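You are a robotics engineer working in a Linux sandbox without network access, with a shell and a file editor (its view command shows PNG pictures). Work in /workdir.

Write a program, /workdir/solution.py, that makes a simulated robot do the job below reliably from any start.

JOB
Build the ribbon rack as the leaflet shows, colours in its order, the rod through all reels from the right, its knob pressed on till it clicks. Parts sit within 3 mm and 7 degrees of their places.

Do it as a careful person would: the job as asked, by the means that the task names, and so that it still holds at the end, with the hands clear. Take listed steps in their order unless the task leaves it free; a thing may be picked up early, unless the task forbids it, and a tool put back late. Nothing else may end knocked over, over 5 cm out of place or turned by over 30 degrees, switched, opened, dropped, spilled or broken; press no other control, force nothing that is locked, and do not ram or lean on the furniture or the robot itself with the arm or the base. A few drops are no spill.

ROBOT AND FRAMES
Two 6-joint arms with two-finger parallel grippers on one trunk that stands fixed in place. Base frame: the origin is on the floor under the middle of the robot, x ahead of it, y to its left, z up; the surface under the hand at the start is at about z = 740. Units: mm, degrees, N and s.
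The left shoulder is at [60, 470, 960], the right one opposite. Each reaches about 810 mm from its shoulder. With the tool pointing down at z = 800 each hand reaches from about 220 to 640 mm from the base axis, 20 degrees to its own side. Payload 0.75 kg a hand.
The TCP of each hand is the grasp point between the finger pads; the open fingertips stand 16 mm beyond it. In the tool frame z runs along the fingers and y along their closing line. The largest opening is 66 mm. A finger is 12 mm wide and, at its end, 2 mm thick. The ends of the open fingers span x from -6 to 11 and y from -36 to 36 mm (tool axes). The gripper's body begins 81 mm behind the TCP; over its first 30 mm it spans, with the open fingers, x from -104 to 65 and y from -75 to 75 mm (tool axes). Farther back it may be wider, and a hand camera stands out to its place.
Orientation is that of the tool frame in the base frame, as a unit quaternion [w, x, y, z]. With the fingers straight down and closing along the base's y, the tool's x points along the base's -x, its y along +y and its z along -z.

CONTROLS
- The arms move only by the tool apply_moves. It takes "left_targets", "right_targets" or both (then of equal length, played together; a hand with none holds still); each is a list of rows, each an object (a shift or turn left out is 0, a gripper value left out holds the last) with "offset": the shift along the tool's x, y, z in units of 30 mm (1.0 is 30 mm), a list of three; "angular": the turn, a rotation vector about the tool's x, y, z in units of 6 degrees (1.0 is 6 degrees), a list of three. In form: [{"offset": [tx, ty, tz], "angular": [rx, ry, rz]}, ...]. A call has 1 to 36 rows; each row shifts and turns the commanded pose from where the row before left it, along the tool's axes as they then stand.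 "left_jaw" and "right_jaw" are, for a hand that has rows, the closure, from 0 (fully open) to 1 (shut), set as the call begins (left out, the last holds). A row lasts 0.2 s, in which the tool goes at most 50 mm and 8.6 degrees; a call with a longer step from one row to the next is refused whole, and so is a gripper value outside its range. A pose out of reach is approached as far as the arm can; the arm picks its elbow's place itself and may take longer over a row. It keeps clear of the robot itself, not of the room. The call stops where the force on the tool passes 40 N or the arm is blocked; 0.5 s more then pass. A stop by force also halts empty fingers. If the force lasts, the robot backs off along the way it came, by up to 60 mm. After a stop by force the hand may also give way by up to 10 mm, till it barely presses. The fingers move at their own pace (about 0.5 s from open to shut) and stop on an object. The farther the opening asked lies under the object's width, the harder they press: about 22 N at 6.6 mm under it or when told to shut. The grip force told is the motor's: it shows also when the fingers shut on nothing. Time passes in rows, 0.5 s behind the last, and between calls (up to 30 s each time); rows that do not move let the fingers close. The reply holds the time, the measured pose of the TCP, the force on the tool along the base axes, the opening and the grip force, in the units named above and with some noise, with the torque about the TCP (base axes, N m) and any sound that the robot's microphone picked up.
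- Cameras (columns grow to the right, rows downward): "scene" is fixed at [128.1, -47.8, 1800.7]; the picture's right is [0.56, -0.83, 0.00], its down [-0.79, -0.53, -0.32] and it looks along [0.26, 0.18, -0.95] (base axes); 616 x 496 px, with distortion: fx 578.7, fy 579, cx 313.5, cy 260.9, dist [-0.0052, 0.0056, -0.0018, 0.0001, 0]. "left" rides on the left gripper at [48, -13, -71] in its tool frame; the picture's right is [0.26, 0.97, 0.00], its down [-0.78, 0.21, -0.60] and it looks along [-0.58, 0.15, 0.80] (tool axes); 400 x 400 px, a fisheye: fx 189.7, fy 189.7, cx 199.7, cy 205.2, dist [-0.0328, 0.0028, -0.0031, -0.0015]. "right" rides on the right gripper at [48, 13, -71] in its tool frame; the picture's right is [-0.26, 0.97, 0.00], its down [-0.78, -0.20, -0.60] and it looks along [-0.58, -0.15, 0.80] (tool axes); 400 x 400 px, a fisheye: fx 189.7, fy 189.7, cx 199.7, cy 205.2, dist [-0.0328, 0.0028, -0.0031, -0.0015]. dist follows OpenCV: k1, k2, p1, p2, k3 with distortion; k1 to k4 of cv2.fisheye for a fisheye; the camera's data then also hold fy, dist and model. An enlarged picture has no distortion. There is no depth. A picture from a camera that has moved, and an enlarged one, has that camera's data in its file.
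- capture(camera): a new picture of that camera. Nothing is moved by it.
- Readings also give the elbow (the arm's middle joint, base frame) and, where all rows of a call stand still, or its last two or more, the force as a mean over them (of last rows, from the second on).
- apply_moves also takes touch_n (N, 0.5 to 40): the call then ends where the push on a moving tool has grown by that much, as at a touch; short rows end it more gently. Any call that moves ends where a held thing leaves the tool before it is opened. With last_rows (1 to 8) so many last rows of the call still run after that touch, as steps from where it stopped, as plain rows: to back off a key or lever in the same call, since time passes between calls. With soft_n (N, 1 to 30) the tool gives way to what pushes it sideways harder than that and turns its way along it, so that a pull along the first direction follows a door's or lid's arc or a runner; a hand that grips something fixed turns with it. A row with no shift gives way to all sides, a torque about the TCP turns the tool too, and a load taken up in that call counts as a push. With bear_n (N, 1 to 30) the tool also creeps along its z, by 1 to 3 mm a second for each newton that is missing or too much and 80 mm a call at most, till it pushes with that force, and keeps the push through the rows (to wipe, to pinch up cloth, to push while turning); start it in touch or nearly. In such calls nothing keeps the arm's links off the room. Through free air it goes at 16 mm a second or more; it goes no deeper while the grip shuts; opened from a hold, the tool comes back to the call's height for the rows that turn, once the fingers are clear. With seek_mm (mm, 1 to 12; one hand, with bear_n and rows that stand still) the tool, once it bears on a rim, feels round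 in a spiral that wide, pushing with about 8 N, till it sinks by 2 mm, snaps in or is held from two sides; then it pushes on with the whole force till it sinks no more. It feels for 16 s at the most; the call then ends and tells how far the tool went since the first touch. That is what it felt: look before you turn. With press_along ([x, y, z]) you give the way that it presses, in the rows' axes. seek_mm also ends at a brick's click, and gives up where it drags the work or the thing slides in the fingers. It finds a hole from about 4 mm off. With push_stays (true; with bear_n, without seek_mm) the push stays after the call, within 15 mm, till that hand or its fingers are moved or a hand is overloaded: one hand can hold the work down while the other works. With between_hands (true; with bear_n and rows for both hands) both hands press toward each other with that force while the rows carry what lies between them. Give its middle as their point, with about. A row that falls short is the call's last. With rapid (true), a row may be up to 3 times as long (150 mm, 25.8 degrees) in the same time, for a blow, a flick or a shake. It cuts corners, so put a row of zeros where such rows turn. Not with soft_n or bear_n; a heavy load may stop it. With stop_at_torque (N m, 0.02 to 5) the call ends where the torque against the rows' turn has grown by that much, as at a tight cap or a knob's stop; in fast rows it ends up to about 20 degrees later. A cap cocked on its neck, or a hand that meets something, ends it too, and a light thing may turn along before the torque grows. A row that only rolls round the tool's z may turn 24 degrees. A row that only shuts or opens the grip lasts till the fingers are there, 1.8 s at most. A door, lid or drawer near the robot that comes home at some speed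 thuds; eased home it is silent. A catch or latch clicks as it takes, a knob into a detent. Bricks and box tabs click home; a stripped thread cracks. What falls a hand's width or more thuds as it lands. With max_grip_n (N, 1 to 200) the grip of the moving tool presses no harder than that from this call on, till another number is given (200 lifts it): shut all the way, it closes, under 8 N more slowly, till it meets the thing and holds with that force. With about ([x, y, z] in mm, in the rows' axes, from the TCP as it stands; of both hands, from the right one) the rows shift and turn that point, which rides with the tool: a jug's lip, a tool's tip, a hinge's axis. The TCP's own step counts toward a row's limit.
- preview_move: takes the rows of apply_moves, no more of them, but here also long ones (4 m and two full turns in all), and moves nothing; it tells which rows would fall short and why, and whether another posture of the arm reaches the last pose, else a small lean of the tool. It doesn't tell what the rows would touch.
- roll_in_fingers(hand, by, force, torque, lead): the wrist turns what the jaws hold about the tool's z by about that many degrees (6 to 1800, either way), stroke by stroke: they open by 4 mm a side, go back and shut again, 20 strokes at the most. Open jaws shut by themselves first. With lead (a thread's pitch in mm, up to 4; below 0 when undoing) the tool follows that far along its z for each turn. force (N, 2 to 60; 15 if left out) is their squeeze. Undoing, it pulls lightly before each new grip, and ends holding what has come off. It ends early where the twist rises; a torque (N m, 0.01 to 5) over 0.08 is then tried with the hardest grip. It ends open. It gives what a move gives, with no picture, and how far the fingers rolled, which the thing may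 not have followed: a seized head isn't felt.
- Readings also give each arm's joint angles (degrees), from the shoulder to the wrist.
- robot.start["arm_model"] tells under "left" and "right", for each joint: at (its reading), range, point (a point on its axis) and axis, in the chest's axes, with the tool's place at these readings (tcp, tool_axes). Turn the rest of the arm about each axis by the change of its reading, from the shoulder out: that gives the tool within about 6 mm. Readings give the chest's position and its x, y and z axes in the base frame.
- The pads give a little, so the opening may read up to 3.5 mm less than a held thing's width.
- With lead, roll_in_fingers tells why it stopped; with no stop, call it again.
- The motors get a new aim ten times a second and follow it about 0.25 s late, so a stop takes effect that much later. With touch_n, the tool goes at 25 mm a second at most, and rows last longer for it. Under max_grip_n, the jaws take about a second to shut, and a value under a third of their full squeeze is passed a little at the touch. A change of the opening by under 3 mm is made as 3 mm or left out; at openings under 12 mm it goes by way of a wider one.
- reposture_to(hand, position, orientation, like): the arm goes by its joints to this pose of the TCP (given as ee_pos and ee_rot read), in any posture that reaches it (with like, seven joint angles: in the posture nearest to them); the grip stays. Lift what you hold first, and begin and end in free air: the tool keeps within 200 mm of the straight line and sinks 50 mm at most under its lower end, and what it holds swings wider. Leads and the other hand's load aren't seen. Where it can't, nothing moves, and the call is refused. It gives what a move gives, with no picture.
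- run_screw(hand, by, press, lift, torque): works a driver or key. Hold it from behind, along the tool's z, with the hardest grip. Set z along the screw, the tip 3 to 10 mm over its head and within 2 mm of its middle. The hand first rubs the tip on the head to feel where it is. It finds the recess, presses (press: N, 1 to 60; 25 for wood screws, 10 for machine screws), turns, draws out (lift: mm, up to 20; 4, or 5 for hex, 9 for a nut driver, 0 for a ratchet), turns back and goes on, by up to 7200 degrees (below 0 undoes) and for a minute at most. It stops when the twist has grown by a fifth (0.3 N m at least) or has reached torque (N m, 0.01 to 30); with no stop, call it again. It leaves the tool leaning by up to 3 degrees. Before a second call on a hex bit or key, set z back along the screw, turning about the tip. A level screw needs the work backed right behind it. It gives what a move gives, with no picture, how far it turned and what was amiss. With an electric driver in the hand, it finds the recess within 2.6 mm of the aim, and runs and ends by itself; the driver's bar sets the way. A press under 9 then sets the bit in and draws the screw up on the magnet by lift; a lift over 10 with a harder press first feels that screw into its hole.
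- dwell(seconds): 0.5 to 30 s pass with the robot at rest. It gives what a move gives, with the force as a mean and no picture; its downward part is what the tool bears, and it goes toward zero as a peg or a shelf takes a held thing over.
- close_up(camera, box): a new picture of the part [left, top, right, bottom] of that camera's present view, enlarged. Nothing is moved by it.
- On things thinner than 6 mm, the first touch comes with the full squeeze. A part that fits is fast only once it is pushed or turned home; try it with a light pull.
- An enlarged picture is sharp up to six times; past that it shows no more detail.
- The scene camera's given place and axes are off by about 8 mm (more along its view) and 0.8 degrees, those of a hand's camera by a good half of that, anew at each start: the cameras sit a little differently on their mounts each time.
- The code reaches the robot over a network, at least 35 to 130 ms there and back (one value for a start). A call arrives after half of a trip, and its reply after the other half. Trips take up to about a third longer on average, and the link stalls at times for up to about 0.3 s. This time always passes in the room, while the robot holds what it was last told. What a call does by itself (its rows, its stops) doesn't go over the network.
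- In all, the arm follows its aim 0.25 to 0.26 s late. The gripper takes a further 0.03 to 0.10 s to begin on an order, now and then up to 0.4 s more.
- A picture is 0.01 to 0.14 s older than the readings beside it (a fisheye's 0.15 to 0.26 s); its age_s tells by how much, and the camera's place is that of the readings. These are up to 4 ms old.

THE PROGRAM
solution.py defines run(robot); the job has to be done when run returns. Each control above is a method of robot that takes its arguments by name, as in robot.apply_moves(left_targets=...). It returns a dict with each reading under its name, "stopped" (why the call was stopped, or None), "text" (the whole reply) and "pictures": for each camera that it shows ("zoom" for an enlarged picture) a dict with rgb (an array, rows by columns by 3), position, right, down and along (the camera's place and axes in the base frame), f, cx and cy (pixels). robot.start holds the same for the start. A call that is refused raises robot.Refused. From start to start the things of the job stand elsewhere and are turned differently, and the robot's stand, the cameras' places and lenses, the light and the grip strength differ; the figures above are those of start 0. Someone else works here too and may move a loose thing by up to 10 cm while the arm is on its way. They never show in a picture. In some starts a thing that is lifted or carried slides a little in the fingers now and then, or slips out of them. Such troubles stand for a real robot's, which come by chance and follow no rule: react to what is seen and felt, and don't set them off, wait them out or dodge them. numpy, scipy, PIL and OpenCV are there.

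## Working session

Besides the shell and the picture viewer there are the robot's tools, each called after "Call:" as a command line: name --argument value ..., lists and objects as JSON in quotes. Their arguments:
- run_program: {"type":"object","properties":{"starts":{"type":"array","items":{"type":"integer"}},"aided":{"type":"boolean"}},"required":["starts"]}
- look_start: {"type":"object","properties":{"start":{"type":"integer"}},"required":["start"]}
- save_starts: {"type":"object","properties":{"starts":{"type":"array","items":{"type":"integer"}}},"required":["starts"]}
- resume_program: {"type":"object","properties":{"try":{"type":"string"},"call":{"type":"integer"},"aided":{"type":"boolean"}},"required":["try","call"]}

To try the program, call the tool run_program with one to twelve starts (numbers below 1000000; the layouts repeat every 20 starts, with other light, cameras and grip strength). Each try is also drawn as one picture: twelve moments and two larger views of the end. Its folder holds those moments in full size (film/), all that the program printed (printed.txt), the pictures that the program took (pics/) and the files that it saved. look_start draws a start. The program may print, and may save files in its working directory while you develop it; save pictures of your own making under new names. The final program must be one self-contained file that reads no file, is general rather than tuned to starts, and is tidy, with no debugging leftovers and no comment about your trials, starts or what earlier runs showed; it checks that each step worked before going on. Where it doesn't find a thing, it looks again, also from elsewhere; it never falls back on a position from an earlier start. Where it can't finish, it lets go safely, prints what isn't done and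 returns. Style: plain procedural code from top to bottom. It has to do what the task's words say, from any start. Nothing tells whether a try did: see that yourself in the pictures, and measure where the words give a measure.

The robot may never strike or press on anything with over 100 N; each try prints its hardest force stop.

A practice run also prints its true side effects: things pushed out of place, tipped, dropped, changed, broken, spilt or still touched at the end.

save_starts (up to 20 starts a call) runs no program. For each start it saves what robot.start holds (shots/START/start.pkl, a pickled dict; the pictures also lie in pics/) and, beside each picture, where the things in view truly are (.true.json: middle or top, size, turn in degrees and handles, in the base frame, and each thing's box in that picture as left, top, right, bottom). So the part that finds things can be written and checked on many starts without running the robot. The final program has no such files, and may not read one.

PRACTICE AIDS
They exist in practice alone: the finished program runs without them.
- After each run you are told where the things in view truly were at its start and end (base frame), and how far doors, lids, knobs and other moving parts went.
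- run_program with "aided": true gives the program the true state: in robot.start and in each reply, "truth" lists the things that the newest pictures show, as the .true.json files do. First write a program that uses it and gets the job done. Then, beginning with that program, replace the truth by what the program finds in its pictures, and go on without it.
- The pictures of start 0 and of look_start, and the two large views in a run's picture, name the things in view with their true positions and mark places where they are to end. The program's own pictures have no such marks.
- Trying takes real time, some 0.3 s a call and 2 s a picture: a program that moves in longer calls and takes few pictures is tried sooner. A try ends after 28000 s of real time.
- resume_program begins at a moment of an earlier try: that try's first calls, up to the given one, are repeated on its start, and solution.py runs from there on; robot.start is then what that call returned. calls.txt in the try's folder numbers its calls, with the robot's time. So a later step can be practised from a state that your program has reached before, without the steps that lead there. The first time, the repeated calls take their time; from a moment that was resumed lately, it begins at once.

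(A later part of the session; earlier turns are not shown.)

```bash
cd /workdir/dev && wc -l src/*.py && cat build.sh && cat src/geo.py src/shape.py
```

```text
   188 src/belief.py
   108 src/debug.py
   270 src/find.py
   189 src/fit.py
   121 src/geo.py
   160 src/grip.py
   213 src/move.py
   176 src/parts.py
    86 src/room.py
   106 src/shape.py
   180 src/site.py
   297 src/steps.py
    22 src/truth.py
    75 src/x3.py
    71 src/x4.py
    16 src/x5.py
    23 src/x6.py
    24 src/x7.py
    13 src/x8.py
    12 src/x9.py
    67 src/x_collect.py
    57 src/x_collect2.py
    26 src/x_head.py
  2500 total
#!/bin/bash
cd /workdir/dev/src; F=""; for n in "$@"; do F="$F $n.py"; done
cat $F > /workdir/solution.py; python3 -m py_compile /workdir/solution.py; rm -rf /workdir/__pycache__
import numpy as np
import cv2
from scipy.optimize import linear_sum_assignment
from scipy.spatial import ConvexHull

SIDE = {"left": 1.0, "right": -1.0}
SHOULDER = {hand: np.array([60.0, 470.0 * side, 960.0]) for hand, side in SIDE.items()}
UPPER_ARM = np.array([59.6, 0.0, 300.0])
FOREARM = 300.0
ARM_REACH = np.linalg.norm(UPPER_ARM) + FOREARM
HAND = 199.7
JOINT_RANGE = np.radians([[-175, 175], [-104, 70], [2, 178], [-175, 175], [-105, 126], [-175, 175]])
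EX, EY, EZ = np.eye(3)


def unit(v):
    v = np.asarray(v, float)
    return v / np.linalg.norm(v)


def rot(v):
    """Rotation matrix of a rotation vector (radians)."""
    return cv2.Rodrigues(np.asarray(v, float))[0]


def rotvec(R):
    angle = np.arccos(np.clip((np.trace(R) - 1) / 2, -1, 1))
    if angle > 3.0:
        return cv2.Rodrigues(np.ascontiguousarray(R))[0].ravel()
    v = np.array([R[2, 1] - R[1, 2], R[0, 2] - R[2, 0], R[1, 0] - R[0, 1]]) / 2
    return v if angle < 1e-6 else v * angle / np.sin(angle)


def pose(p=(0, 0, 0), R=None):
    T = np.eye(4)
    T[:3, 3] = p
    if R is not None:
        T[:3, :3] = R
    return T


def turn(axis, degrees):
    return pose(R=rot(np.asarray(axis, float) * np.radians(degrees)))


def shift(x=0.0, y=0.0, z=0.0):
    return pose((x, y, z))


def inv(T):
    return pose(-T[:3, :3].T @ T[:3, 3], T[:3, :3].T)


def apply(T, points):
    return np.asarray(points, float) @ T[:3, :3].T + T[:3, 3]


def small(d):
    """Pose of six numbers: a shift (mm) and a rotation vector (radians)."""
    return pose(d[:3], rot(d[3:]))


def six(T):
    return np.concatenate([T[:3, 3], rotvec(T[:3, :3])])


def yaw_of(T):
    return np.degrees(np.arctan2(T[1, 0], T[0, 0]))


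def wrap(degrees):
    return (degrees + 180) % 360 - 180


def from_quat(q):
    w, x, y, z = unit(q)
    return np.array([[1 - 2 * (y * y + z * z), 2 * (x * y - w * z), 2 * (x * z + w * y)],
                     [2 * (x * y + w * z), 1 - 2 * (x * x + z * z), 2 * (y * z - w * x)],
                     [2 * (x * z - w * y), 2 * (y * z + w * x), 1 - 2 * (x * x + y * y)]])


def to_quat(R):
    v = rotvec(R)
    angle = np.linalg.norm(v)
    return [float(np.cos(angle / 2))] + [float(c) for c in v / max(angle, 1e-9) * np.sin(angle / 2)]


def about_y(a):
    return np.array([[np.cos(a), 0, np.sin(a)], [0, 1, 0], [-np.sin(a), 0, np.cos(a)]])


def about_z(a):
    return np.array([[np.cos(a), -np.sin(a), 0], [np.sin(a), np.cos(a), 0], [0, 0, 1]])


def chain(hand, q):
    """Tool pose at the joint angles q, with a point on each joint's axis and the axes."""
    shoulder = SHOULDER[hand]
    R1 = about_z(q[0]) @ about_y(q[1])
    elbow = shoulder + R1 @ UPPER_ARM
    R2 = R1 @ about_y(q[2])
    wrist = elbow + R2[:, 2] * FOREARM
    R4 = R2 @ about_z(q[3]) @ about_y(q[4])
    R5 = R4 @ about_z(q[5])
    points = np.array([shoulder, shoulder, elbow, wrist, wrist, wrist])
    axes = np.array([EZ, R1[:, 1], R1[:, 1], R2[:, 2], R4[:, 1], R4[:, 2]])
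    return pose(wrist + R5[:, 2] * HAND, R5), points, axes


def joints_for(hand, T):
    """Joint angles (elbow up, wrist bent down) for a tool pose, and the reach left over in mm."""
    w = T[:3, 3] - T[:3, 2] * HAND - SHOULDER[hand]
    upper = np.linalg.norm(UPPER_ARM)
    crook = np.arctan2(UPPER_ARM[0], UPPER_ARM[2])
    d = np.linalg.norm(w)
    bend = np.arccos(np.clip((d * d - upper ** 2 - FOREARM ** 2) / (2 * upper * FOREARM), -1, 1))
    lean = np.arctan2(np.hypot(w[0], w[1]), w[2]) - np.arctan2(FOREARM * np.sin(bend), upper + FOREARM * np.cos(bend))
    q = [np.arctan2(w[1], w[0]), lean - crook, bend + crook]
    W = (about_z(q[0]) @ about_y(q[1] + q[2])).T @ T[:3, :3]
    q += [np.arctan2(W[1, 2], W[0, 2]), np.arccos(np.clip(W[2, 2], -1, 1)), np.arctan2(W[2, 1], -W[2, 0])]
    return np.array(q), ARM_REACH - d


# ---------------------------------------------------------------- shapes of the parts
# A shape holds points along its edges (with their directions), convex solids that hide what is
# behind them, and round sides, whose outline depends on the view.

def new_shape():
    return {"points": np.zeros((0, 3)), "tangents": np.zeros((0, 3)), "grooves": np.zeros(0, bool),
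            "solids": [], "corners": np.zeros((0, 3)), "rounds": []}


def add_line(shape, corners, closed=False, step=3.0, groove=False):
    corners = np.asarray(corners, float)
    if closed:
        corners = np.vstack([corners, corners[:1]])
    for a, b in zip(corners[:-1], corners[1:]):
        n = max(1, int(np.linalg.norm(b - a) / step))
        shape["points"] = np.vstack([shape["points"], a + (b - a) * ((np.arange(n) + 0.5) / n)[:, None]])
        shape["tangents"] = np.vstack([shape["tangents"], np.tile(unit(b - a), (n, 1))])
        shape["grooves"] = np.append(shape["grooves"], [groove] * n)


def ring(x, y, z, radius, n=32):
    a = np.arange(n) * 2 * np.pi / n
    return np.column_stack([np.full(n, x), y + radius * np.cos(a), z + radius * np.sin(a)])


def add_ring(shape, x, y, z, radius, n=32):
    add_line(shape, ring(x, y, z, radius / np.cos(np.pi / n), n), closed=True, step=99)


def add_solid(shape, corners):
    planes = np.unique(ConvexHull(corners).equations.round(5), axis=0)
    centre = np.mean(corners, axis=0)
    shape["corners"] = np.vstack([shape["corners"], corners])
    shape["solids"].append((planes, centre, np.linalg.norm(np.asarray(corners) - centre, axis=1).max()))


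def box_corners(xs, ys, zs):
    return np.array([[x, y, z] for x in xs for y in ys for z in zs], float)


def level_frame(xs, ys, z):
    return [[xs[0], ys[0], z], [xs[1], ys[0], z], [xs[1], ys[1], z], [xs[0], ys[1], z]]


def add_box(shape, xs, ys, zs, foot=False, step=3.0):
    add_solid(shape, box_corners(xs, ys, zs))
    add_line(shape, level_frame(xs, ys, zs[1]), True, step)
    if foot:
        add_line(shape, level_frame(xs, ys, zs[0]), True, step)
    for x in xs:
        for y in ys:
            add_line(shape, [[x, y, zs[0]], [x, y, zs[1]]], step=step)


def add_round(shape, x0, x1, r0, r1=None):
    r1 = r0 if r1 is None else r1
    shape["rounds"].append((x0, x1, r0, r1, np.zeros(3)))
    add_solid(shape, np.vstack([ring(x0, 0, 0, r0, 16), ring(x1, 0, 0, r1, 16)]))


def joined(parts):
    """One shape of several, each given with the place of its origin."""
    shape = new_shape()
    for part, at in parts:
        for key, offset in (("points", at), ("corners", at), ("tangents", 0), ("grooves", False)):
            shape[key] = np.concatenate([shape[key], part[key] + offset])
        shape["rounds"] += [(*sizes, origin + at) for *sizes, origin in part["rounds"]]
        shape["solids"] += [(planes - np.outer(planes[:, :3] @ at, [0, 0, 0, 1]), centre + at, radius)
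                            for planes, centre, radius in part["solids"]]
    return shape


def outline(shape, eye):
    """Edge points, directions and groove marks of a shape as seen from eye (in the shape's frame)."""
    points, tangents, grooves = [shape["points"]], [shape["tangents"]], [shape["grooves"]]
    for x0, x1, r0, r1, origin in shape["rounds"]:
        ex, ey, ez = eye - origin
        cosine = (r0 + (r1 - r0) / (x1 - x0) * (ex - x0)) / max(np.hypot(ey, ez), 1e-6)
        if abs(cosine) < 0.98:
            n = max(min(6, int(abs(x1 - x0)) + 1), int(abs(x1 - x0) / 2.5))
            t = ((np.arange(n) + 0.5) / n)[:, None]
            for a in np.arctan2(ez, ey) + np.array([-1, 1]) * np.arccos(cosine):
                p, q = np.array([[x, r * np.cos(a), r * np.sin(a)] for x, r in ((x0, r0), (x1, r1))])
                points.append(origin + p + (q - p) * t)
                tangents.append(np.tile(unit(q - p), (n, 1)))
                grooves.append(np.zeros(n, bool))
    return np.vstack(points), np.vstack(tangents), np.concatenate(grooves)


def hidden(points, eye, solids, grown=-0.25):
    """Which points are hidden from eye by the solids, each grown by so many mm."""
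    rays = points - eye
    lengths = np.linalg.norm(rays, axis=1)
    result = np.zeros(len(points), bool)
    for planes, centre, radius in solids:
        along = rays @ (centre - eye) / lengths
        near = np.flatnonzero((np.sum((centre - eye) ** 2) - along ** 2 < (radius + abs(grown)) ** 2) & ~result)
        if len(near):
            rate = rays[near] @ planes[:, :3].T
            t = (grown - planes[:, :3] @ eye - planes[:, 3]) / np.where(np.abs(rate) < 1e-9, 1e-9, rate)
            first = np.where(rate <= -1e-9, t, 0).max(axis=1)
            last = np.where(rate > -1e-9, t, 1).min(axis=1)
            result[near] = first < last
    return result
```

```bash
cd /workdir/dev && cat src/parts.py src/fit.py
```

```text
# The rack's frame: origin under the middle of the base, x to the right, y to the back, z up.
# Every part has the same axes as it has in the finished rack.

TABLE = 740.0
WORKTOP = np.array([(x, y, TABLE) for x in range(190, 660, 5) for y in range(-480, 580, 5)])
WORKTOP_CELLS = (94, 212)
BASE_TOP = 18.0
SLOT_FLOOR = 8.0
END_X = (-80.0, 80.0)
DIVIDER_X = (-46.5, -15.5, 15.5, 46.5)
BAY_X = (-62.0, -31.0, 0.0, 31.0, 62.0)
ROD_Y = 10.0
HOLE_Z = 44.5
REEL_Z = 48.8
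NOTCH_Y = -32.0
NOTCH_Z = 64.0
ROD_LENGTH = 184.0
REELS = ["reel %d" % k for k in range(5)]
PINCH = np.array([3.2, 0.0, 11.0])
ROD_Z = SLOT_FLOOR + HOLE_Z
SEAT = {"end 0": shift(END_X[0], 0, SLOT_FLOOR), "end 1": shift(END_X[1], 0, SLOT_FLOOR),
        **{"divider %d" % k: shift(x, ROD_Y, SLOT_FLOOR) for k, x in enumerate(DIVIDER_X)},
        **{name: shift(x, ROD_Y, REEL_Z) for name, x in zip(REELS, BAY_X)},
        "rod": shift(84.5, ROD_Y, ROD_Z), "knob": shift(-95, ROD_Y, ROD_Z),
        "bar": shift(0, NOTCH_Y, SLOT_FLOOR + NOTCH_Z + 6)}


def base_shape():
    shape = new_shape()
    slots = sorted([(x, 4.87, -46.8, 46.8) for x in END_X] + [(x, 2.3, -20.9, 40.9) for x in DIVIDER_X])
    add_solid(shape, box_corners((-99.6, 99.6), (-57.6, 57.6), (0, SLOT_FLOOR)))
    add_line(shape, level_frame((-100, 100), (-58, 58), BASE_TOP - 1), True)
    add_line(shape, level_frame((-99.6, 99.6), (-57.6, 57.6), 0), True)
    walls = [-100] + [x + k * half for x, half, _, _ in slots for k in (-1, 1)] + [100]
    for xs in zip(walls[::2], walls[1::2]):
        add_solid(shape, box_corners(xs, (-58, 58), (0, BASE_TOP - 1)))
    for x, half, front, back in slots:
        add_line(shape, level_frame((x - half, x + half), (front, back), BASE_TOP - 1), True)
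        for ys in ((-58, front), (back, 58)):
            add_solid(shape, box_corners((x - half - 1, x + half + 1), ys, (0, BASE_TOP - 1)))
            for side in (x - half - 0.6, x + half + 0.6):
                add_line(shape, [[side, ys[0] + 1, BASE_TOP], [side, ys[1] - 1, BASE_TOP]], groove=True)
    for x in BAY_X:
        for y in (ROD_Y - 18, ROD_Y + 18):
            add_box(shape, (x - 12.2, x + 12.2), (y - 3, y + 3), (BASE_TOP - 1, 23.5))
    return shape


def plate_shape(half, profile, pieces, hole_y):
    shape = new_shape()
    for x in (-half, half):
        add_line(shape, [(x, y, z) for y, z in profile], True, 2.0)
        add_ring(shape, x, hole_y, HOLE_Z, 4.85, 12)
    for piece in pieces:
        add_solid(shape, [(x, y, z) for x in (-half, half) for y, z in piece])
    for y, z in profile:
        if z == 0 or len(pieces) > 1:
            add_line(shape, [(-half, y, z), (half, y, z)], step=1.3)
    return shape


def end_shape():
    back = [(46, 0), (46, 62), (41, 72), (32, 76), (-23.5, 76), (-25.5, 74)]
    notch = [(-25.5, NOTCH_Z), (-38.5, NOTCH_Z)]
    horn = [(-38.5, 74), (-40.5, 76), (-46, 76), (-46, 0)]
    pieces = [back + [(-25.5, 0)], notch + [(-46, 0), (46, 0)], horn + [(-38.5, 0)]]
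    return plate_shape(4.5, back + notch + horn, pieces, ROD_Y)


def divider_shape():
    profile = [(-30, 0), (30, 0)] + [(30 * np.cos(a), 49.4 + 23.7 * np.sin(a)) for a in np.linspace(0, np.pi, 17)]
    return plate_shape(2.0, profile, [profile], 0.0)


def reel_shape():
    shape = new_shape()
    add_round(shape, -10.3, 10.3, 27.5)
    for k in (-1, 1):
        add_round(shape, 10.3 * k, 12 * k, 29)
        for x, radius, n in ((12, 29, 64), (10.3, 29, 64), (10.2, 27.6, 48), (12, 20.9, 40), (12, 11, 24), (12, 6.35, 12)):
            add_ring(shape, k * x, 0, 0, radius, n)
    return shape


def rod_shape():
    """The origin is where the shaft meets the head; the tip points along -x."""
    shape = new_shape()
    add_round(shape, 6 - ROD_LENGTH, 0, 4)
    add_round(shape, -ROD_LENGTH, 6 - ROD_LENGTH, 1.6, 4)
    add_round(shape, 0.3, 17.6, 12)
    for x, radius, n in ((-ROD_LENGTH, 1.6, 8), (0.3, 11.7, 32), (17.6, 11.7, 32)):
        add_ring(shape, x, 0, 0, radius, n)
    return shape


def knob_shape():
    """The hole opens along +x."""
    shape = new_shape()
    add_round(shape, -8.8, 9.5, 12)
    add_round(shape, -10, -8.8, 10.8, 12)
    for x, radius in ((-10, 10.8), (-8.8, 12), (9.5, 12)):
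        add_ring(shape, x, 0, 0, radius, 40)
    add_ring(shape, 9.5, 0, 0, 4.5, 16)
    return shape


def bar_shape():
    shape = new_shape()
    add_box(shape, (-94.8, 94.8), (-5.8, 5.8), (-5.8, 5.8), foot=True, step=2.0)
    return shape


def stand_shape():
    shape = new_shape()
    add_box(shape, (-120, 120), (-40, 40), (0, 6), foot=True)
    for xs in ((-120, -105), (-95, -62.8), (-57.2, -22.8), (-17.2, 17.2), (22.8, 57.2), (62.8, 95), (105, 120)):
        add_box(shape, xs, (-40, 40), (6, 18.5))
    return shape


def cradle_shape():
    shape = new_shape()
    add_box(shape, (-135, 135), (-30, 30), (0, 5.5), foot=True)
    for ys in ((-23, -15), (15, 23)):
        add_box(shape, (-130, 130), ys, (5.5, 12.8))
    return shape


def rest_shape():
    shape = new_shape()
    add_box(shape, (-60, 60), (-55, 55), (0, 4), foot=True)
    for xs in ((-55, -45), (45, 55)):
        add_box(shape, xs, (-55, 55), (4, 15.7))
    return shape


def on_leaflet(across, up):
    return np.array([across, 0.53 * up, 0.848 * up])


def leaflet_shape():
    shape = new_shape()
    sheet = [on_leaflet(across, up) for across, up in ((-212.5, 0), (212.5, 0), (212.5, 298), (-212.5, 298))]
    add_line(shape, sheet, True, 6.0)
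    add_solid(shape, np.vstack([sheet, sheet + 2 * EY]))
    return shape


def finger_shape(width):
    """Both fingers in the tool's frame, at an opening."""
    shape = new_shape()
    for k in (-1, 1):
        near, far, outer, near_root, far_root, outer_root = np.array([
            [8.45, 0.2, 16.1], [-1.95, 0.2, 16.1], [8.45, 1.1, 16.1],
            [18.75, 6.1, -40], [-21.6, 5.5, -40], [18.75, 28.2, -40]]) * [1, k, 1] + [0, k * width / 2, 0]
        for edge in ((near, far), (near, near_root), (far, far_root), (outer, outer_root)):
            add_line(shape, edge, step=2.0)
        add_solid(shape, [near, far, outer, near_root, far_root, outer_root,
                          far + outer - near, far_root + outer_root - near_root])
        add_solid(shape, box_corners((-30, 26), k * (width / 2 + np.array([6.5, 33])), (-80, -41)))
    return shape


SHAPES = {"base": base_shape(), "end": end_shape(), "divider": divider_shape(), "reel": reel_shape(),
          "rod": rod_shape(), "knob": knob_shape(), "bar": bar_shape(), "stand": stand_shape(),
          "cradle": cradle_shape(), "rest": rest_shape(), "leaflet": leaflet_shape()}


def kind_of(name):
    return name.split()[0]


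def shape_of(name):
    return SHAPES[kind_of(name)]


# ---------------------------------------------------------------- fitting shapes to pictures

def camera_pose(picture):
    U, _, V = np.linalg.svd(np.array([picture["right"], picture["down"], picture["along"]]).T)
    return pose(picture["position"], U @ V)


def project(lens, points):
    """Pixels of points given in the camera's frame."""
    points = np.asarray(points, float)
    if lens.get("model") == "fisheye":
        r = np.hypot(points[..., 0], points[..., 1]) + 1e-9
        t = np.arctan2(r, points[..., 2])
        k = lens["dist"]
        scale = t * (1 + k[0] * t ** 2 + k[1] * t ** 4 + k[2] * t ** 6 + k[3] * t ** 8) / r
    else:
        scale = 1 / np.maximum(points[..., 2], 1e-3)
    return points[..., :2] * (scale * lens["f"])[..., None] + [lens["cx"], lens["cy"]]


def prepare(picture):
    """A picture with the slopes of its brightness and of its two colour differences."""
    view = {k: picture[k] for k in ("rgb", "f", "cx", "cy", "model", "dist") if k in picture}
    rgb = picture["rgb"].astype(np.float32)
    logs = np.log(cv2.GaussianBlur(rgb, (0, 0), 0.8) + 0.25 * np.median(rgb) + 4)
    red, green, blue = cv2.split(logs)
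    layers = cv2.merge([(red + green + blue) / 3, 1.3 * (red - green), 0.9 * ((red + green) / 2 - blue)])
    view["dx"] = cv2.Sobel(layers, cv2.CV_32F, 1, 0, scale=1 / 8)
    view["dy"] = cv2.Sobel(layers, cv2.CV_32F, 0, 1, scale=1 / 8)
    view["light"], view["layers"] = layers[..., 0].copy(), layers
    view["grain"] = max(float(np.median(np.linalg.norm(view["dx"], axis=2))), 0.002)
    return view


def sample(image, pixels):
    pixels = pixels.astype(np.float32)
    return cv2.remap(image, pixels[..., 0], pixels[..., 1], cv2.INTER_LINEAR, borderMode=cv2.BORDER_REPLICATE)


def in_picture(view, pixels, margin=3):
    height, width = view["rgb"].shape[:2]
    return np.all((pixels > margin) & (pixels < np.array([width, height]) - 1 - margin), axis=-1)


def visible_edges(view, shape, T, others):
    """The edge points of a shape at T (camera frame) that show, given other (shape, pose, margin)s."""
    eye = inv(T)[:3, 3]
    points, tangents, grooves = outline(shape, eye)
    seen = apply(T, points)
    keep = (seen[:, 2] > 15) & in_picture(view, project(view, seen))
    keep[keep] = ~hidden(points[keep], eye, shape["solids"])
    for other, place, margin in others:
        back = inv(place)
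        keep[keep] = ~hidden(apply(back, seen[keep]), back[:3, 3], other["solids"], margin)
    return points[keep], tangents[keep], grooves[keep]


def linearise(view, T, points, tangents):
    """Pixels of edge points, the edges' normals there, and the pixels' change with the shape's six numbers."""
    seen = apply(T, points)
    pixels = project(view, seen)
    by_axis = np.stack([project(view, seen + 0.01 * T[:3, k]) - pixels for k in range(3)], axis=2) * 100
    along = np.einsum("nij,nj->ni", by_axis, tangents)
    normals = along[:, ::-1] * [1, -1] / (np.linalg.norm(along, axis=1, keepdims=True) + 1e-9)
    return pixels, normals, np.concatenate([by_axis, np.cross(points[:, None, :], by_axis)], axis=2)


def edge_candidates(view, pixels, normals, grooves, reach):
    """Offsets along each normal of the four strongest edges (or dark lines) nearby, and their strengths."""
    steps = np.arange(-reach - 1, reach + 1.01, 0.5)
    across = normals[:, ::-1] * [1, -1]
    at = pixels[:, None, :] + steps[None, :, None] * normals[:, None, :]
    lanes = [at + k * across[:, None, :] for k in (-1.5, 0, 1.5)]
    dx, dy = (sum(sample(view[name], lane) for lane in lanes) / 3 for name in ("dx", "dy"))
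    response = np.linalg.norm(dx * normals[:, None, :1] + dy * normals[:, None, 1:], axis=2)
    response -= np.linalg.norm(dx * across[:, None, :1] + dy * across[:, None, 1:], axis=2)
    if grooves.any():
        line, side = at[grooves], 2.0 * normals[grooves][:, None, :]
        left, middle, right = (sample(view["light"], line + k * side) for k in (-1, 0, 1))
        response[grooves] = ((left + right) / 2 - middle - 0.25 * np.abs(left - right)) / 2
    before, here, after = response[:, :-2], response[:, 1:-1], response[:, 2:]
    peaks = np.where((here > before) & (here >= after), here, 0)
    offsets = steps[1:-1] + 0.25 * (before - after) / np.minimum(before - 2 * here + after, -1e-9)
    best = np.argsort(-peaks, axis=1)[:, :4]
    excess = np.maximum(np.take_along_axis(peaks, best, 1) - 1.2 * view["grain"], 0)
    return np.clip(np.take_along_axis(offsets, best, 1), -reach - 2, reach + 2), excess / (excess + 0.02)


def edge_maps(view, blur, masks=(1,) * 8):
    """For eight directions, how near each pixel is to an edge with that normal."""
    maps = []
    for a, mask in zip(np.arange(8) * np.pi / 8, masks):
        c, s = np.float32(np.cos(a)), np.float32(np.sin(a))
        response = np.linalg.norm(view["dx"] * c + view["dy"] * s, axis=2)
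        response -= np.linalg.norm(view["dy"] * c - view["dx"] * s, axis=2) + 1.5 * view["grain"]
        response = np.maximum(response, 0) * mask
        response = cv2.dilate(response / (response + np.float32(0.025)), np.ones((blur, blur), np.uint8))
        maps.append(cv2.GaussianBlur(response, (0, 0), blur / 2))
    return np.array(maps)


def direction_bins(normals):
    return np.round(np.arctan2(normals[:, 1], normals[:, 0]) * 8 / np.pi).astype(int) % 8


def search_pose(sights, spread):
    """The few changes of pose within the spread (a covariance) that lay most edge points on edges."""
    rng = np.random.default_rng(0)
    root = np.linalg.cholesky(spread)
    picked = []
    for view, pixels, normals, change in sights:
        some = rng.permutation(len(pixels))[:250]
        picked.append((view, pixels[some], direction_bins(normals[some]), change[some] @ root))
    moves = np.vstack([change.reshape(-1, 6) for _, _, _, change in picked])
    power, ways = np.linalg.eigh(2 * moves.T @ moves / len(moves))
    sizes = np.sqrt(np.maximum(power, 1e-9))
    if sizes.max() < 1.5:
        return [np.zeros(6)]
    tries = 1.25 * rng.standard_normal((3000, 6)) * np.minimum(1, sizes / 4) @ ways.T
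    for blur in (7, 5, 3, 3):
        score = np.zeros(len(tries))
        for view, pixels, bins, change in picked:
            if blur not in view:
                view[blur] = edge_maps(view, blur)
            maps = view[blur]
            at = np.rint(pixels[:, :, None] + change @ tries.T).astype(int)
            score += maps[bins[:, None], np.clip(at[:, 1], 0, maps.shape[1] - 1),
                          np.clip(at[:, 0], 0, maps.shape[2] - 1)].sum(axis=0)
        score = score / (len(moves) / 2) - 0.002 * np.sum(tries ** 2, axis=1)
        ranked, kept = tries[np.argsort(-score)[:400]], []
        while len(ranked) and len(kept) < 12:
            kept.append(ranked[0])
            ranked = ranked[np.linalg.norm((ranked - ranked[0]) @ ways * sizes, axis=1) > 1.5 * blur]
        jitter = rng.standard_normal((len(kept), 120, 6)) * np.minimum(0.6, 0.45 * blur / sizes) @ ways.T
        tries = np.vstack([kept, (np.array(kept)[:, None, :] + jitter).reshape(-1, 6)])
    return [root @ k for k in kept[:3]]


def refine_pose(views, shape, T0, spread, others, start):
    """Pulls a shape onto the edges in the pictures. The pose is T0 @ small(change), in the camera's frame."""
    change, stiffness = start.copy(), np.linalg.inv(spread)
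    for reach, widths in ((6, (3.0, 2.2, 1.6, 1.2)), (3, (1.2, 0.9, 0.7, 0.6, 0.6))):
        T = T0 @ small(change)
        rows, offsets, strengths = [], [], []
        for view in views:
            points, tangents, grooves = visible_edges(view, shape, T, others)
            if len(points):
                pixels, normals, by_pose = linearise(view, T, points, tangents)
                found = edge_candidates(view, pixels, normals, grooves, reach)
                rows.append(np.einsum("ni,nij->nj", normals, by_pose))
                offsets.append(found[0])
                strengths.append(found[1])
        if sum(len(r) for r in rows) < 12:
            return None
        rows, offsets, strengths = np.vstack(rows), np.vstack(offsets), np.vstack(strengths)
        step = np.zeros(6)
        for width in widths:
            misses = offsets - (rows @ step)[:, None]
            shares = strengths * np.exp(-0.5 * (misses / width) ** 2)
            total = shares.sum(axis=1)
            weights = total / (total + 0.15) / (EDGE_NOISE ** 2 * max(1, len(rows) / 150))
            targets = (shares * offsets).sum(axis=1) / (total + 1e-12)
            info = rows.T @ (rows * weights[:, None])
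            step = np.linalg.solve(info + stiffness, rows.T @ (weights * targets) - stiffness @ change)
        change = six(small(change) @ small(step))
    match = (strengths * np.exp(-0.5 * (offsets - (rows @ step)[:, None]) ** 2)).max(axis=1)
    return {"pose": T0 @ small(change), "change": change, "info": info, "count": len(rows),
            "match": float(match.mean()), "odd": float(change @ stiffness @ change)}


def fit_shape(views, shape, T0, spread, others=(), aside=np.inf):
    """Best pose of a shape near T0 (camera frame) in pictures taken from one place, or None.
    It is sought no farther than about aside (mm) across the line of sight."""
    sights = []
    for view in views:
        points, tangents, _ = visible_edges(view, shape, T0, others)
        if len(points):
            sights.append((view,) + linearise(view, T0, points, tangents))
    if sum(len(s[1]) for s in sights) < 12:
        return None
    ray, narrow = unit(inv(T0)[:3, 3]), np.linalg.inv(spread)
    narrow[:3, :3] += (np.eye(3) - np.outer(ray, ray)) / aside ** 2
    fits = [refine_pose(views, shape, T0, spread, others, start) for start in search_pose(sights, np.linalg.inv(narrow))]
    return max((f for f in fits if f), key=lambda f: f["match"] - 0.002 * f["odd"], default=None)


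EDGE_NOISE = 1.0
```

```bash
cd /workdir/dev && cat src/belief.py src/room.py
```

```text
# ---------------------------------------------------------------- what is known, and how well
# One Kalman filter holds the poses of the things, of the cameras on their mounts, and the errors of
# the joints' readings. Each entry has six numbers and hangs on a parent (None: the room).

def spread_of(mm, degrees):
    return np.diag(np.concatenate([np.ones(3) * mm, np.ones(3) * np.radians(degrees)]) ** 2)


def seen_from(T):
    """Turns six numbers of a small move in an outer frame into those in the frame T."""
    R, p = T[:3, :3], T[:3, 3]
    return np.block([[R.T, R.T @ np.cross(p, np.eye(3))], [np.zeros((3, 3)), R.T]])


def upright_spread(T, across, up, tip, spin, about=(0, 0, 0)):
    """Spread of a pose T, given across and along the room's vertical (mm and degrees)."""
    A = seen_from(pose(R=T[:3, :3]) @ pose(-np.asarray(about)))
    return A @ spread_of([across, across, up], [tip, tip, spin]) @ A.T


def believe(w, name, value, spread, parent=None):
    if name not in w["rows"]:
        w["rows"][name] = np.arange(6) + len(w["cov"])
        w["cov"] = np.pad(w["cov"], (0, 6))
    rows = w["rows"][name]
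    w["cov"][rows, :] = w["cov"][:, rows] = 0
    w["value"][name], w["parent"][name] = value, parent
    loosen(w, name, spread)


def loosen(w, name, spread):
    w["cov"][np.ix_(w["rows"][name], w["rows"][name])] += spread


def nudged(value, change):
    return value + change if value.ndim == 1 else value @ small(change)


def where(w, name):
    """The pose in the room of a thing, a camera or a hand's tool."""
    if name is None:
        return np.eye(4)
    if name in SIDE:
        return chain(name, w["joints"][name] + w["value"][name + " joints"])[0] @ w["value"][name]
    return where(w, w["parent"][name]) @ w["value"][name]


def between(w, a, b):
    return inv(where(w, a)) @ where(w, b)


def lineage(w, name):
    if name is None:
        return []
    return [name, name + " joints"] if name in SIDE else [name] + lineage(w, w["parent"][name])


def sensitivity(w, a, b):
    """How the pose of b, seen from a, changes with the filter's numbers."""
    back = between(w, b, a)
    J = np.zeros((6, len(w["cov"])))
    for name in set(lineage(w, a)) ^ set(lineage(w, b)):
        value = w["value"][name]
        for row, step in zip(w["rows"][name], np.eye(6) * 1e-4):
            w["value"][name] = nudged(value, step)
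            J[:, row] = six(back @ between(w, a, b)) / 1e-4
        w["value"][name] = value
    return J


def doubt(w, a, b):
    J = sensitivity(w, a, b)
    return J @ w["cov"] @ J.T


def absorb(w, J, spread, fit):
    """Takes a fitted pose into the filter."""
    gain = w["cov"] @ J.T @ np.linalg.inv(spread)
    change = gain @ fit["change"]
    w["cov"] -= gain @ (spread - np.linalg.inv(np.linalg.inv(spread) + fit["info"])) @ gain.T
    w["cov"] = (w["cov"] + w["cov"].T) / 2
    for name, rows in w["rows"].items():
        w["value"][name] = nudged(w["value"][name], change[rows])


def forget(w, name):
    """Leaves a thing, and all that stands on it, out of the known things."""
    w["things"] = [other for other in w["things"] if name not in (other, w["parent"][other])]


def hang(w, name, parent, value, spread):
    believe(w, name, value, spread, parent)
    w["things"] = [other for other in w["things"] if other != name] + [name]


ARM_SLACK = spread_of(1.0, 0.3)
FIT_ERROR = spread_of(0.15, 0.1)


def take_reading(w, hand, T):
    """Notes a tool's pose as read. The arm's remaining error is forgotten as the arm moves on."""
    moved = six(inv(w["read"].get(hand, T)) @ T)
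    w["read"][hand], w["joints"][hand] = T, joints_for(hand, T)[0]
    kept = np.exp(-np.linalg.norm(moved[:3]) / 200 - np.linalg.norm(moved[3:]) / 0.8)
    rows = w["rows"][hand]
    w["cov"][rows, :] *= kept
    w["cov"][:, rows] *= kept
    w["value"][hand] = small(kept * six(w["value"][hand]))
    loosen(w, hand, (1 - kept ** 2) * ARM_SLACK)


def take_reply(w, reply):
    w["reply"] = reply
    for hand in SIDE:
        take_reading(w, hand, pose(reply[hand + "_ee_pos"], from_quat(reply[hand + "_ee_rot"])))


def new_world(robot):
    start = robot.start
    w = {"robot": robot, "rows": {}, "value": {}, "parent": {}, "cov": np.zeros((0, 0)), "things": [],
         "read": {}, "joints": {}, "aim": {}, "mount": {}, "lens": start["pictures"], "calibrated": [], "colour": {}}
    believe(w, "scene camera", camera_pose(start["pictures"]["scene"]), spread_of([4, 4, 8], 0.5))
    for hand in SIDE:
        believe(w, hand, np.eye(4), ARM_SLACK)
        believe(w, hand + " joints", np.zeros(6), np.diag(np.radians([0.7, 0.7, 0.8, 2.5, 2.2, 4.5]) ** 2))
    take_reply(w, start)
    for hand in SIDE:
        w["mount"][hand] = inv(w["read"][hand]) @ camera_pose(start["pictures"][hand])
        believe(w, hand + " camera", w["mount"][hand], spread_of([3.5, 3.5, 5], 0.4), hand)
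    return w


# ---------------------------------------------------------------- looking

def opening(w, hand):
    return w["reply"][hand + "_grip_width"]


def corners_of(w, name):
    return apply(where(w, name), shape_of(name)["corners"])


def snap(w, camera, points, margin=0.06):
    """An enlarged picture that covers the points, as far as the camera sees them."""
    lens = w["lens"][camera]
    seen = apply(inv(where(w, camera + " camera")), points)
    slopes = np.clip(seen[:, :2] / np.maximum(seen[:, 2:], 10), -1.1, 1.1)
    height, width = lens["rgb"].shape[:2]
    half = (slopes.max(axis=0) - slopes.min(axis=0)) / 2 + margin
    half = max(half[0] / width, half[1] / height, 0.09 / lens["f"]) * np.array([width, height])
    middle = (slopes.max(axis=0) + slopes.min(axis=0)) / 2
    window = np.clip(middle + half * np.array([[-1, -1], [1, -1], [1, 1], [-1, 1]]), -1.15, 1.15)
    a, b, c, d = project(lens, np.column_stack([window, np.ones(4)]))
    left, top = np.clip([max(a[0], d[0]), max(a[1], b[1])], 0, [width - 30, height - 30])
    right, bottom = np.clip([min(b[0], c[0]), min(c[1], d[1])], [left + 24, top + 24], [width, height])
    reply = w["robot"].close_up(camera=camera, box=[int(left), int(top), int(right), int(bottom)])
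    picture = reply["pictures"]["zoom"]
    if camera in SIDE:
        w["mount"][camera] = w["mount"][camera] @ small(0.1 * six(inv(w["read"][camera] @ w["mount"][camera]) @ camera_pose(picture)))
        take_reading(w, camera, camera_pose(picture) @ inv(w["mount"][camera]))
    return prepare(picture)


def screens(w, camera, but):
    """All that may stand between a camera and a thing."""
    back = inv(where(w, camera + " camera"))
    found = [(shape_of(name), back @ where(w, name), 0.4) for name in w["things"] if name != but]
    return found + [(finger_shape(opening(w, hand)), back @ where(w, hand), 0.8) for hand in SIDE if hand != but]


def match(w, camera, views, name, shape=None, aside=np.inf):
    """Fits a thing, or a hand's fingers, to pictures just taken."""
    J = sensitivity(w, camera + " camera", name)
    spread = J @ w["cov"] @ J.T + FIT_ERROR
    shape = shape or (finger_shape(opening(w, name)) if name in SIDE else shape_of(name))
    fit = fit_shape(views, shape, between(w, camera + " camera", name), spread, screens(w, camera, name), aside)
    return fit and dict(fit, J=J, spread=spread)


def observe(w, camera, views, name, least=0.35, shape=None, aside=np.inf):
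    """Updates the filter from what pictures just taken show of a thing. Tells whether it was there."""
    fit = match(w, camera, views, name, shape, aside)
    if fit is None or fit["match"] < least:
        return False
    absorb(w, fit["J"], fit["spread"], fit)
    return True


# ---------------------------------------------------------------- keeping clear of things

def hull_of(corners, step=3.5):
    """A convex body: its planes, points along its edges, and the middle and half size of its box."""
    hull = ConvexHull(corners)
    skin = [corners[hull.vertices]]
    for face, others in enumerate(hull.neighbors):
        for other in others:
            if other > face and hull.equations[face, :3] @ hull.equations[other, :3] < 0.9999:
                a, b = corners[np.intersect1d(hull.simplices[face], hull.simplices[other])]
                skin.append(np.linspace(a, b, int(np.linalg.norm(b - a) / step) + 2)[1:-1])
    centre = (corners.min(axis=0) + corners.max(axis=0)) / 2
    return {"planes": np.unique(hull.equations.round(5), axis=0), "skin": np.vstack(skin), "centre": centre,
            "half": corners.max(axis=0) - centre}


BODIES = {kind: hull_of(shape["corners"]) for kind, shape in SHAPES.items()}
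BODIES["base"] = hull_of(box_corners((-100, 100), (-58, 58), (0, BASE_TOP)))
FINGERS = [hull_of(corners) for corners in np.split(finger_shape(0)["corners"], 4)]
WRIST = [hull_of(box_corners(*sides)) for sides in (
    ((-28, 28), (-76, 76), (-108, -76)), ((28, 66), (-27, 27), (-92, -61)),
    ((-106, -28), (-25, 25), (-142, -81)), ((-38, 38), (-38, 38), (-225, -108)))]
ROBOT = [(hull_of(box_corners((0, 182), (-620, 620), (780, 836)), 10), np.eye(4))] + [
    (hull_of(np.vstack([ring(x, 0, 0, 85, 8) for x in (-20, 130)]), 10), shift(*at) @ turn(EY, 90)) for at in SHOULDER.values()]


def body_of(name):
    return BODIES[kind_of(name)]


def middle_of(w, name):
    return apply(where(w, name), body_of(name)["centre"])


def gripper(T, width):
    """The bodies of a gripper, each with its pose."""
    return [(b, T @ shift(y=np.sign(b["centre"][1]) * width / 2)) for b in FINGERS] + [(b, T) for b in WRIST]


def held(w, hand):
    return next((name for name in w["things"] if w["parent"][name] == hand), None)


def load_of(w, hand, T, width=None):
    """The bodies that move with a hand."""
    name = held(w, hand)
    bodies = gripper(T, opening(w, hand) if width is None else width)
    return bodies + [(body_of(name), T @ w["value"][name])] if name else bodies


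def standing(w, but=()):
    """The bodies of the robot's platform and of the things that no hand holds."""
    return ROBOT + [(body_of(name), where(w, name)) for name in w["things"] if name not in but and w["parent"][name] not in SIDE]


def other_hand(hand):
    return "right" if hand == "left" else "left"


def in_the_way(w, hand, but=()):
    other = other_hand(hand)
    return standing(w, but) + load_of(w, other, where(w, other))


def gap(movers, others, enough=30.0):
    """About the least distance between two sets of bodies; below 0 where they overlap."""
    if not others:
        return enough
    centres = np.array([apply(T, body["centre"]) for body, T in others])
    halves = np.array([np.abs(T[:3, :3]) @ body["half"] for body, T in others])
    for a, A in movers:
        apart = (np.abs(centres - apply(A, a["centre"])) - halves - np.abs(A[:3, :3]) @ a["half"]).max(axis=1)
        for k in np.flatnonzero(apart < enough):
            b, B = others[k]
            T = inv(B) @ A
            depths = apply(T, a["skin"]) @ b["planes"][:, :3].T + b["planes"][:, 3]
            if depths.min(axis=0).max() < enough:
                back = apply(inv(T), b["skin"]) @ a["planes"][:, :3].T + a["planes"][:, 3]
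                enough = min(enough, depths.max(axis=1).min(), back.max(axis=1).min())
    return enough


def over_table(movers):
    return min((body["skin"] @ T[2, :3]).min() + T[2, 3] for body, T in movers) - TABLE
```

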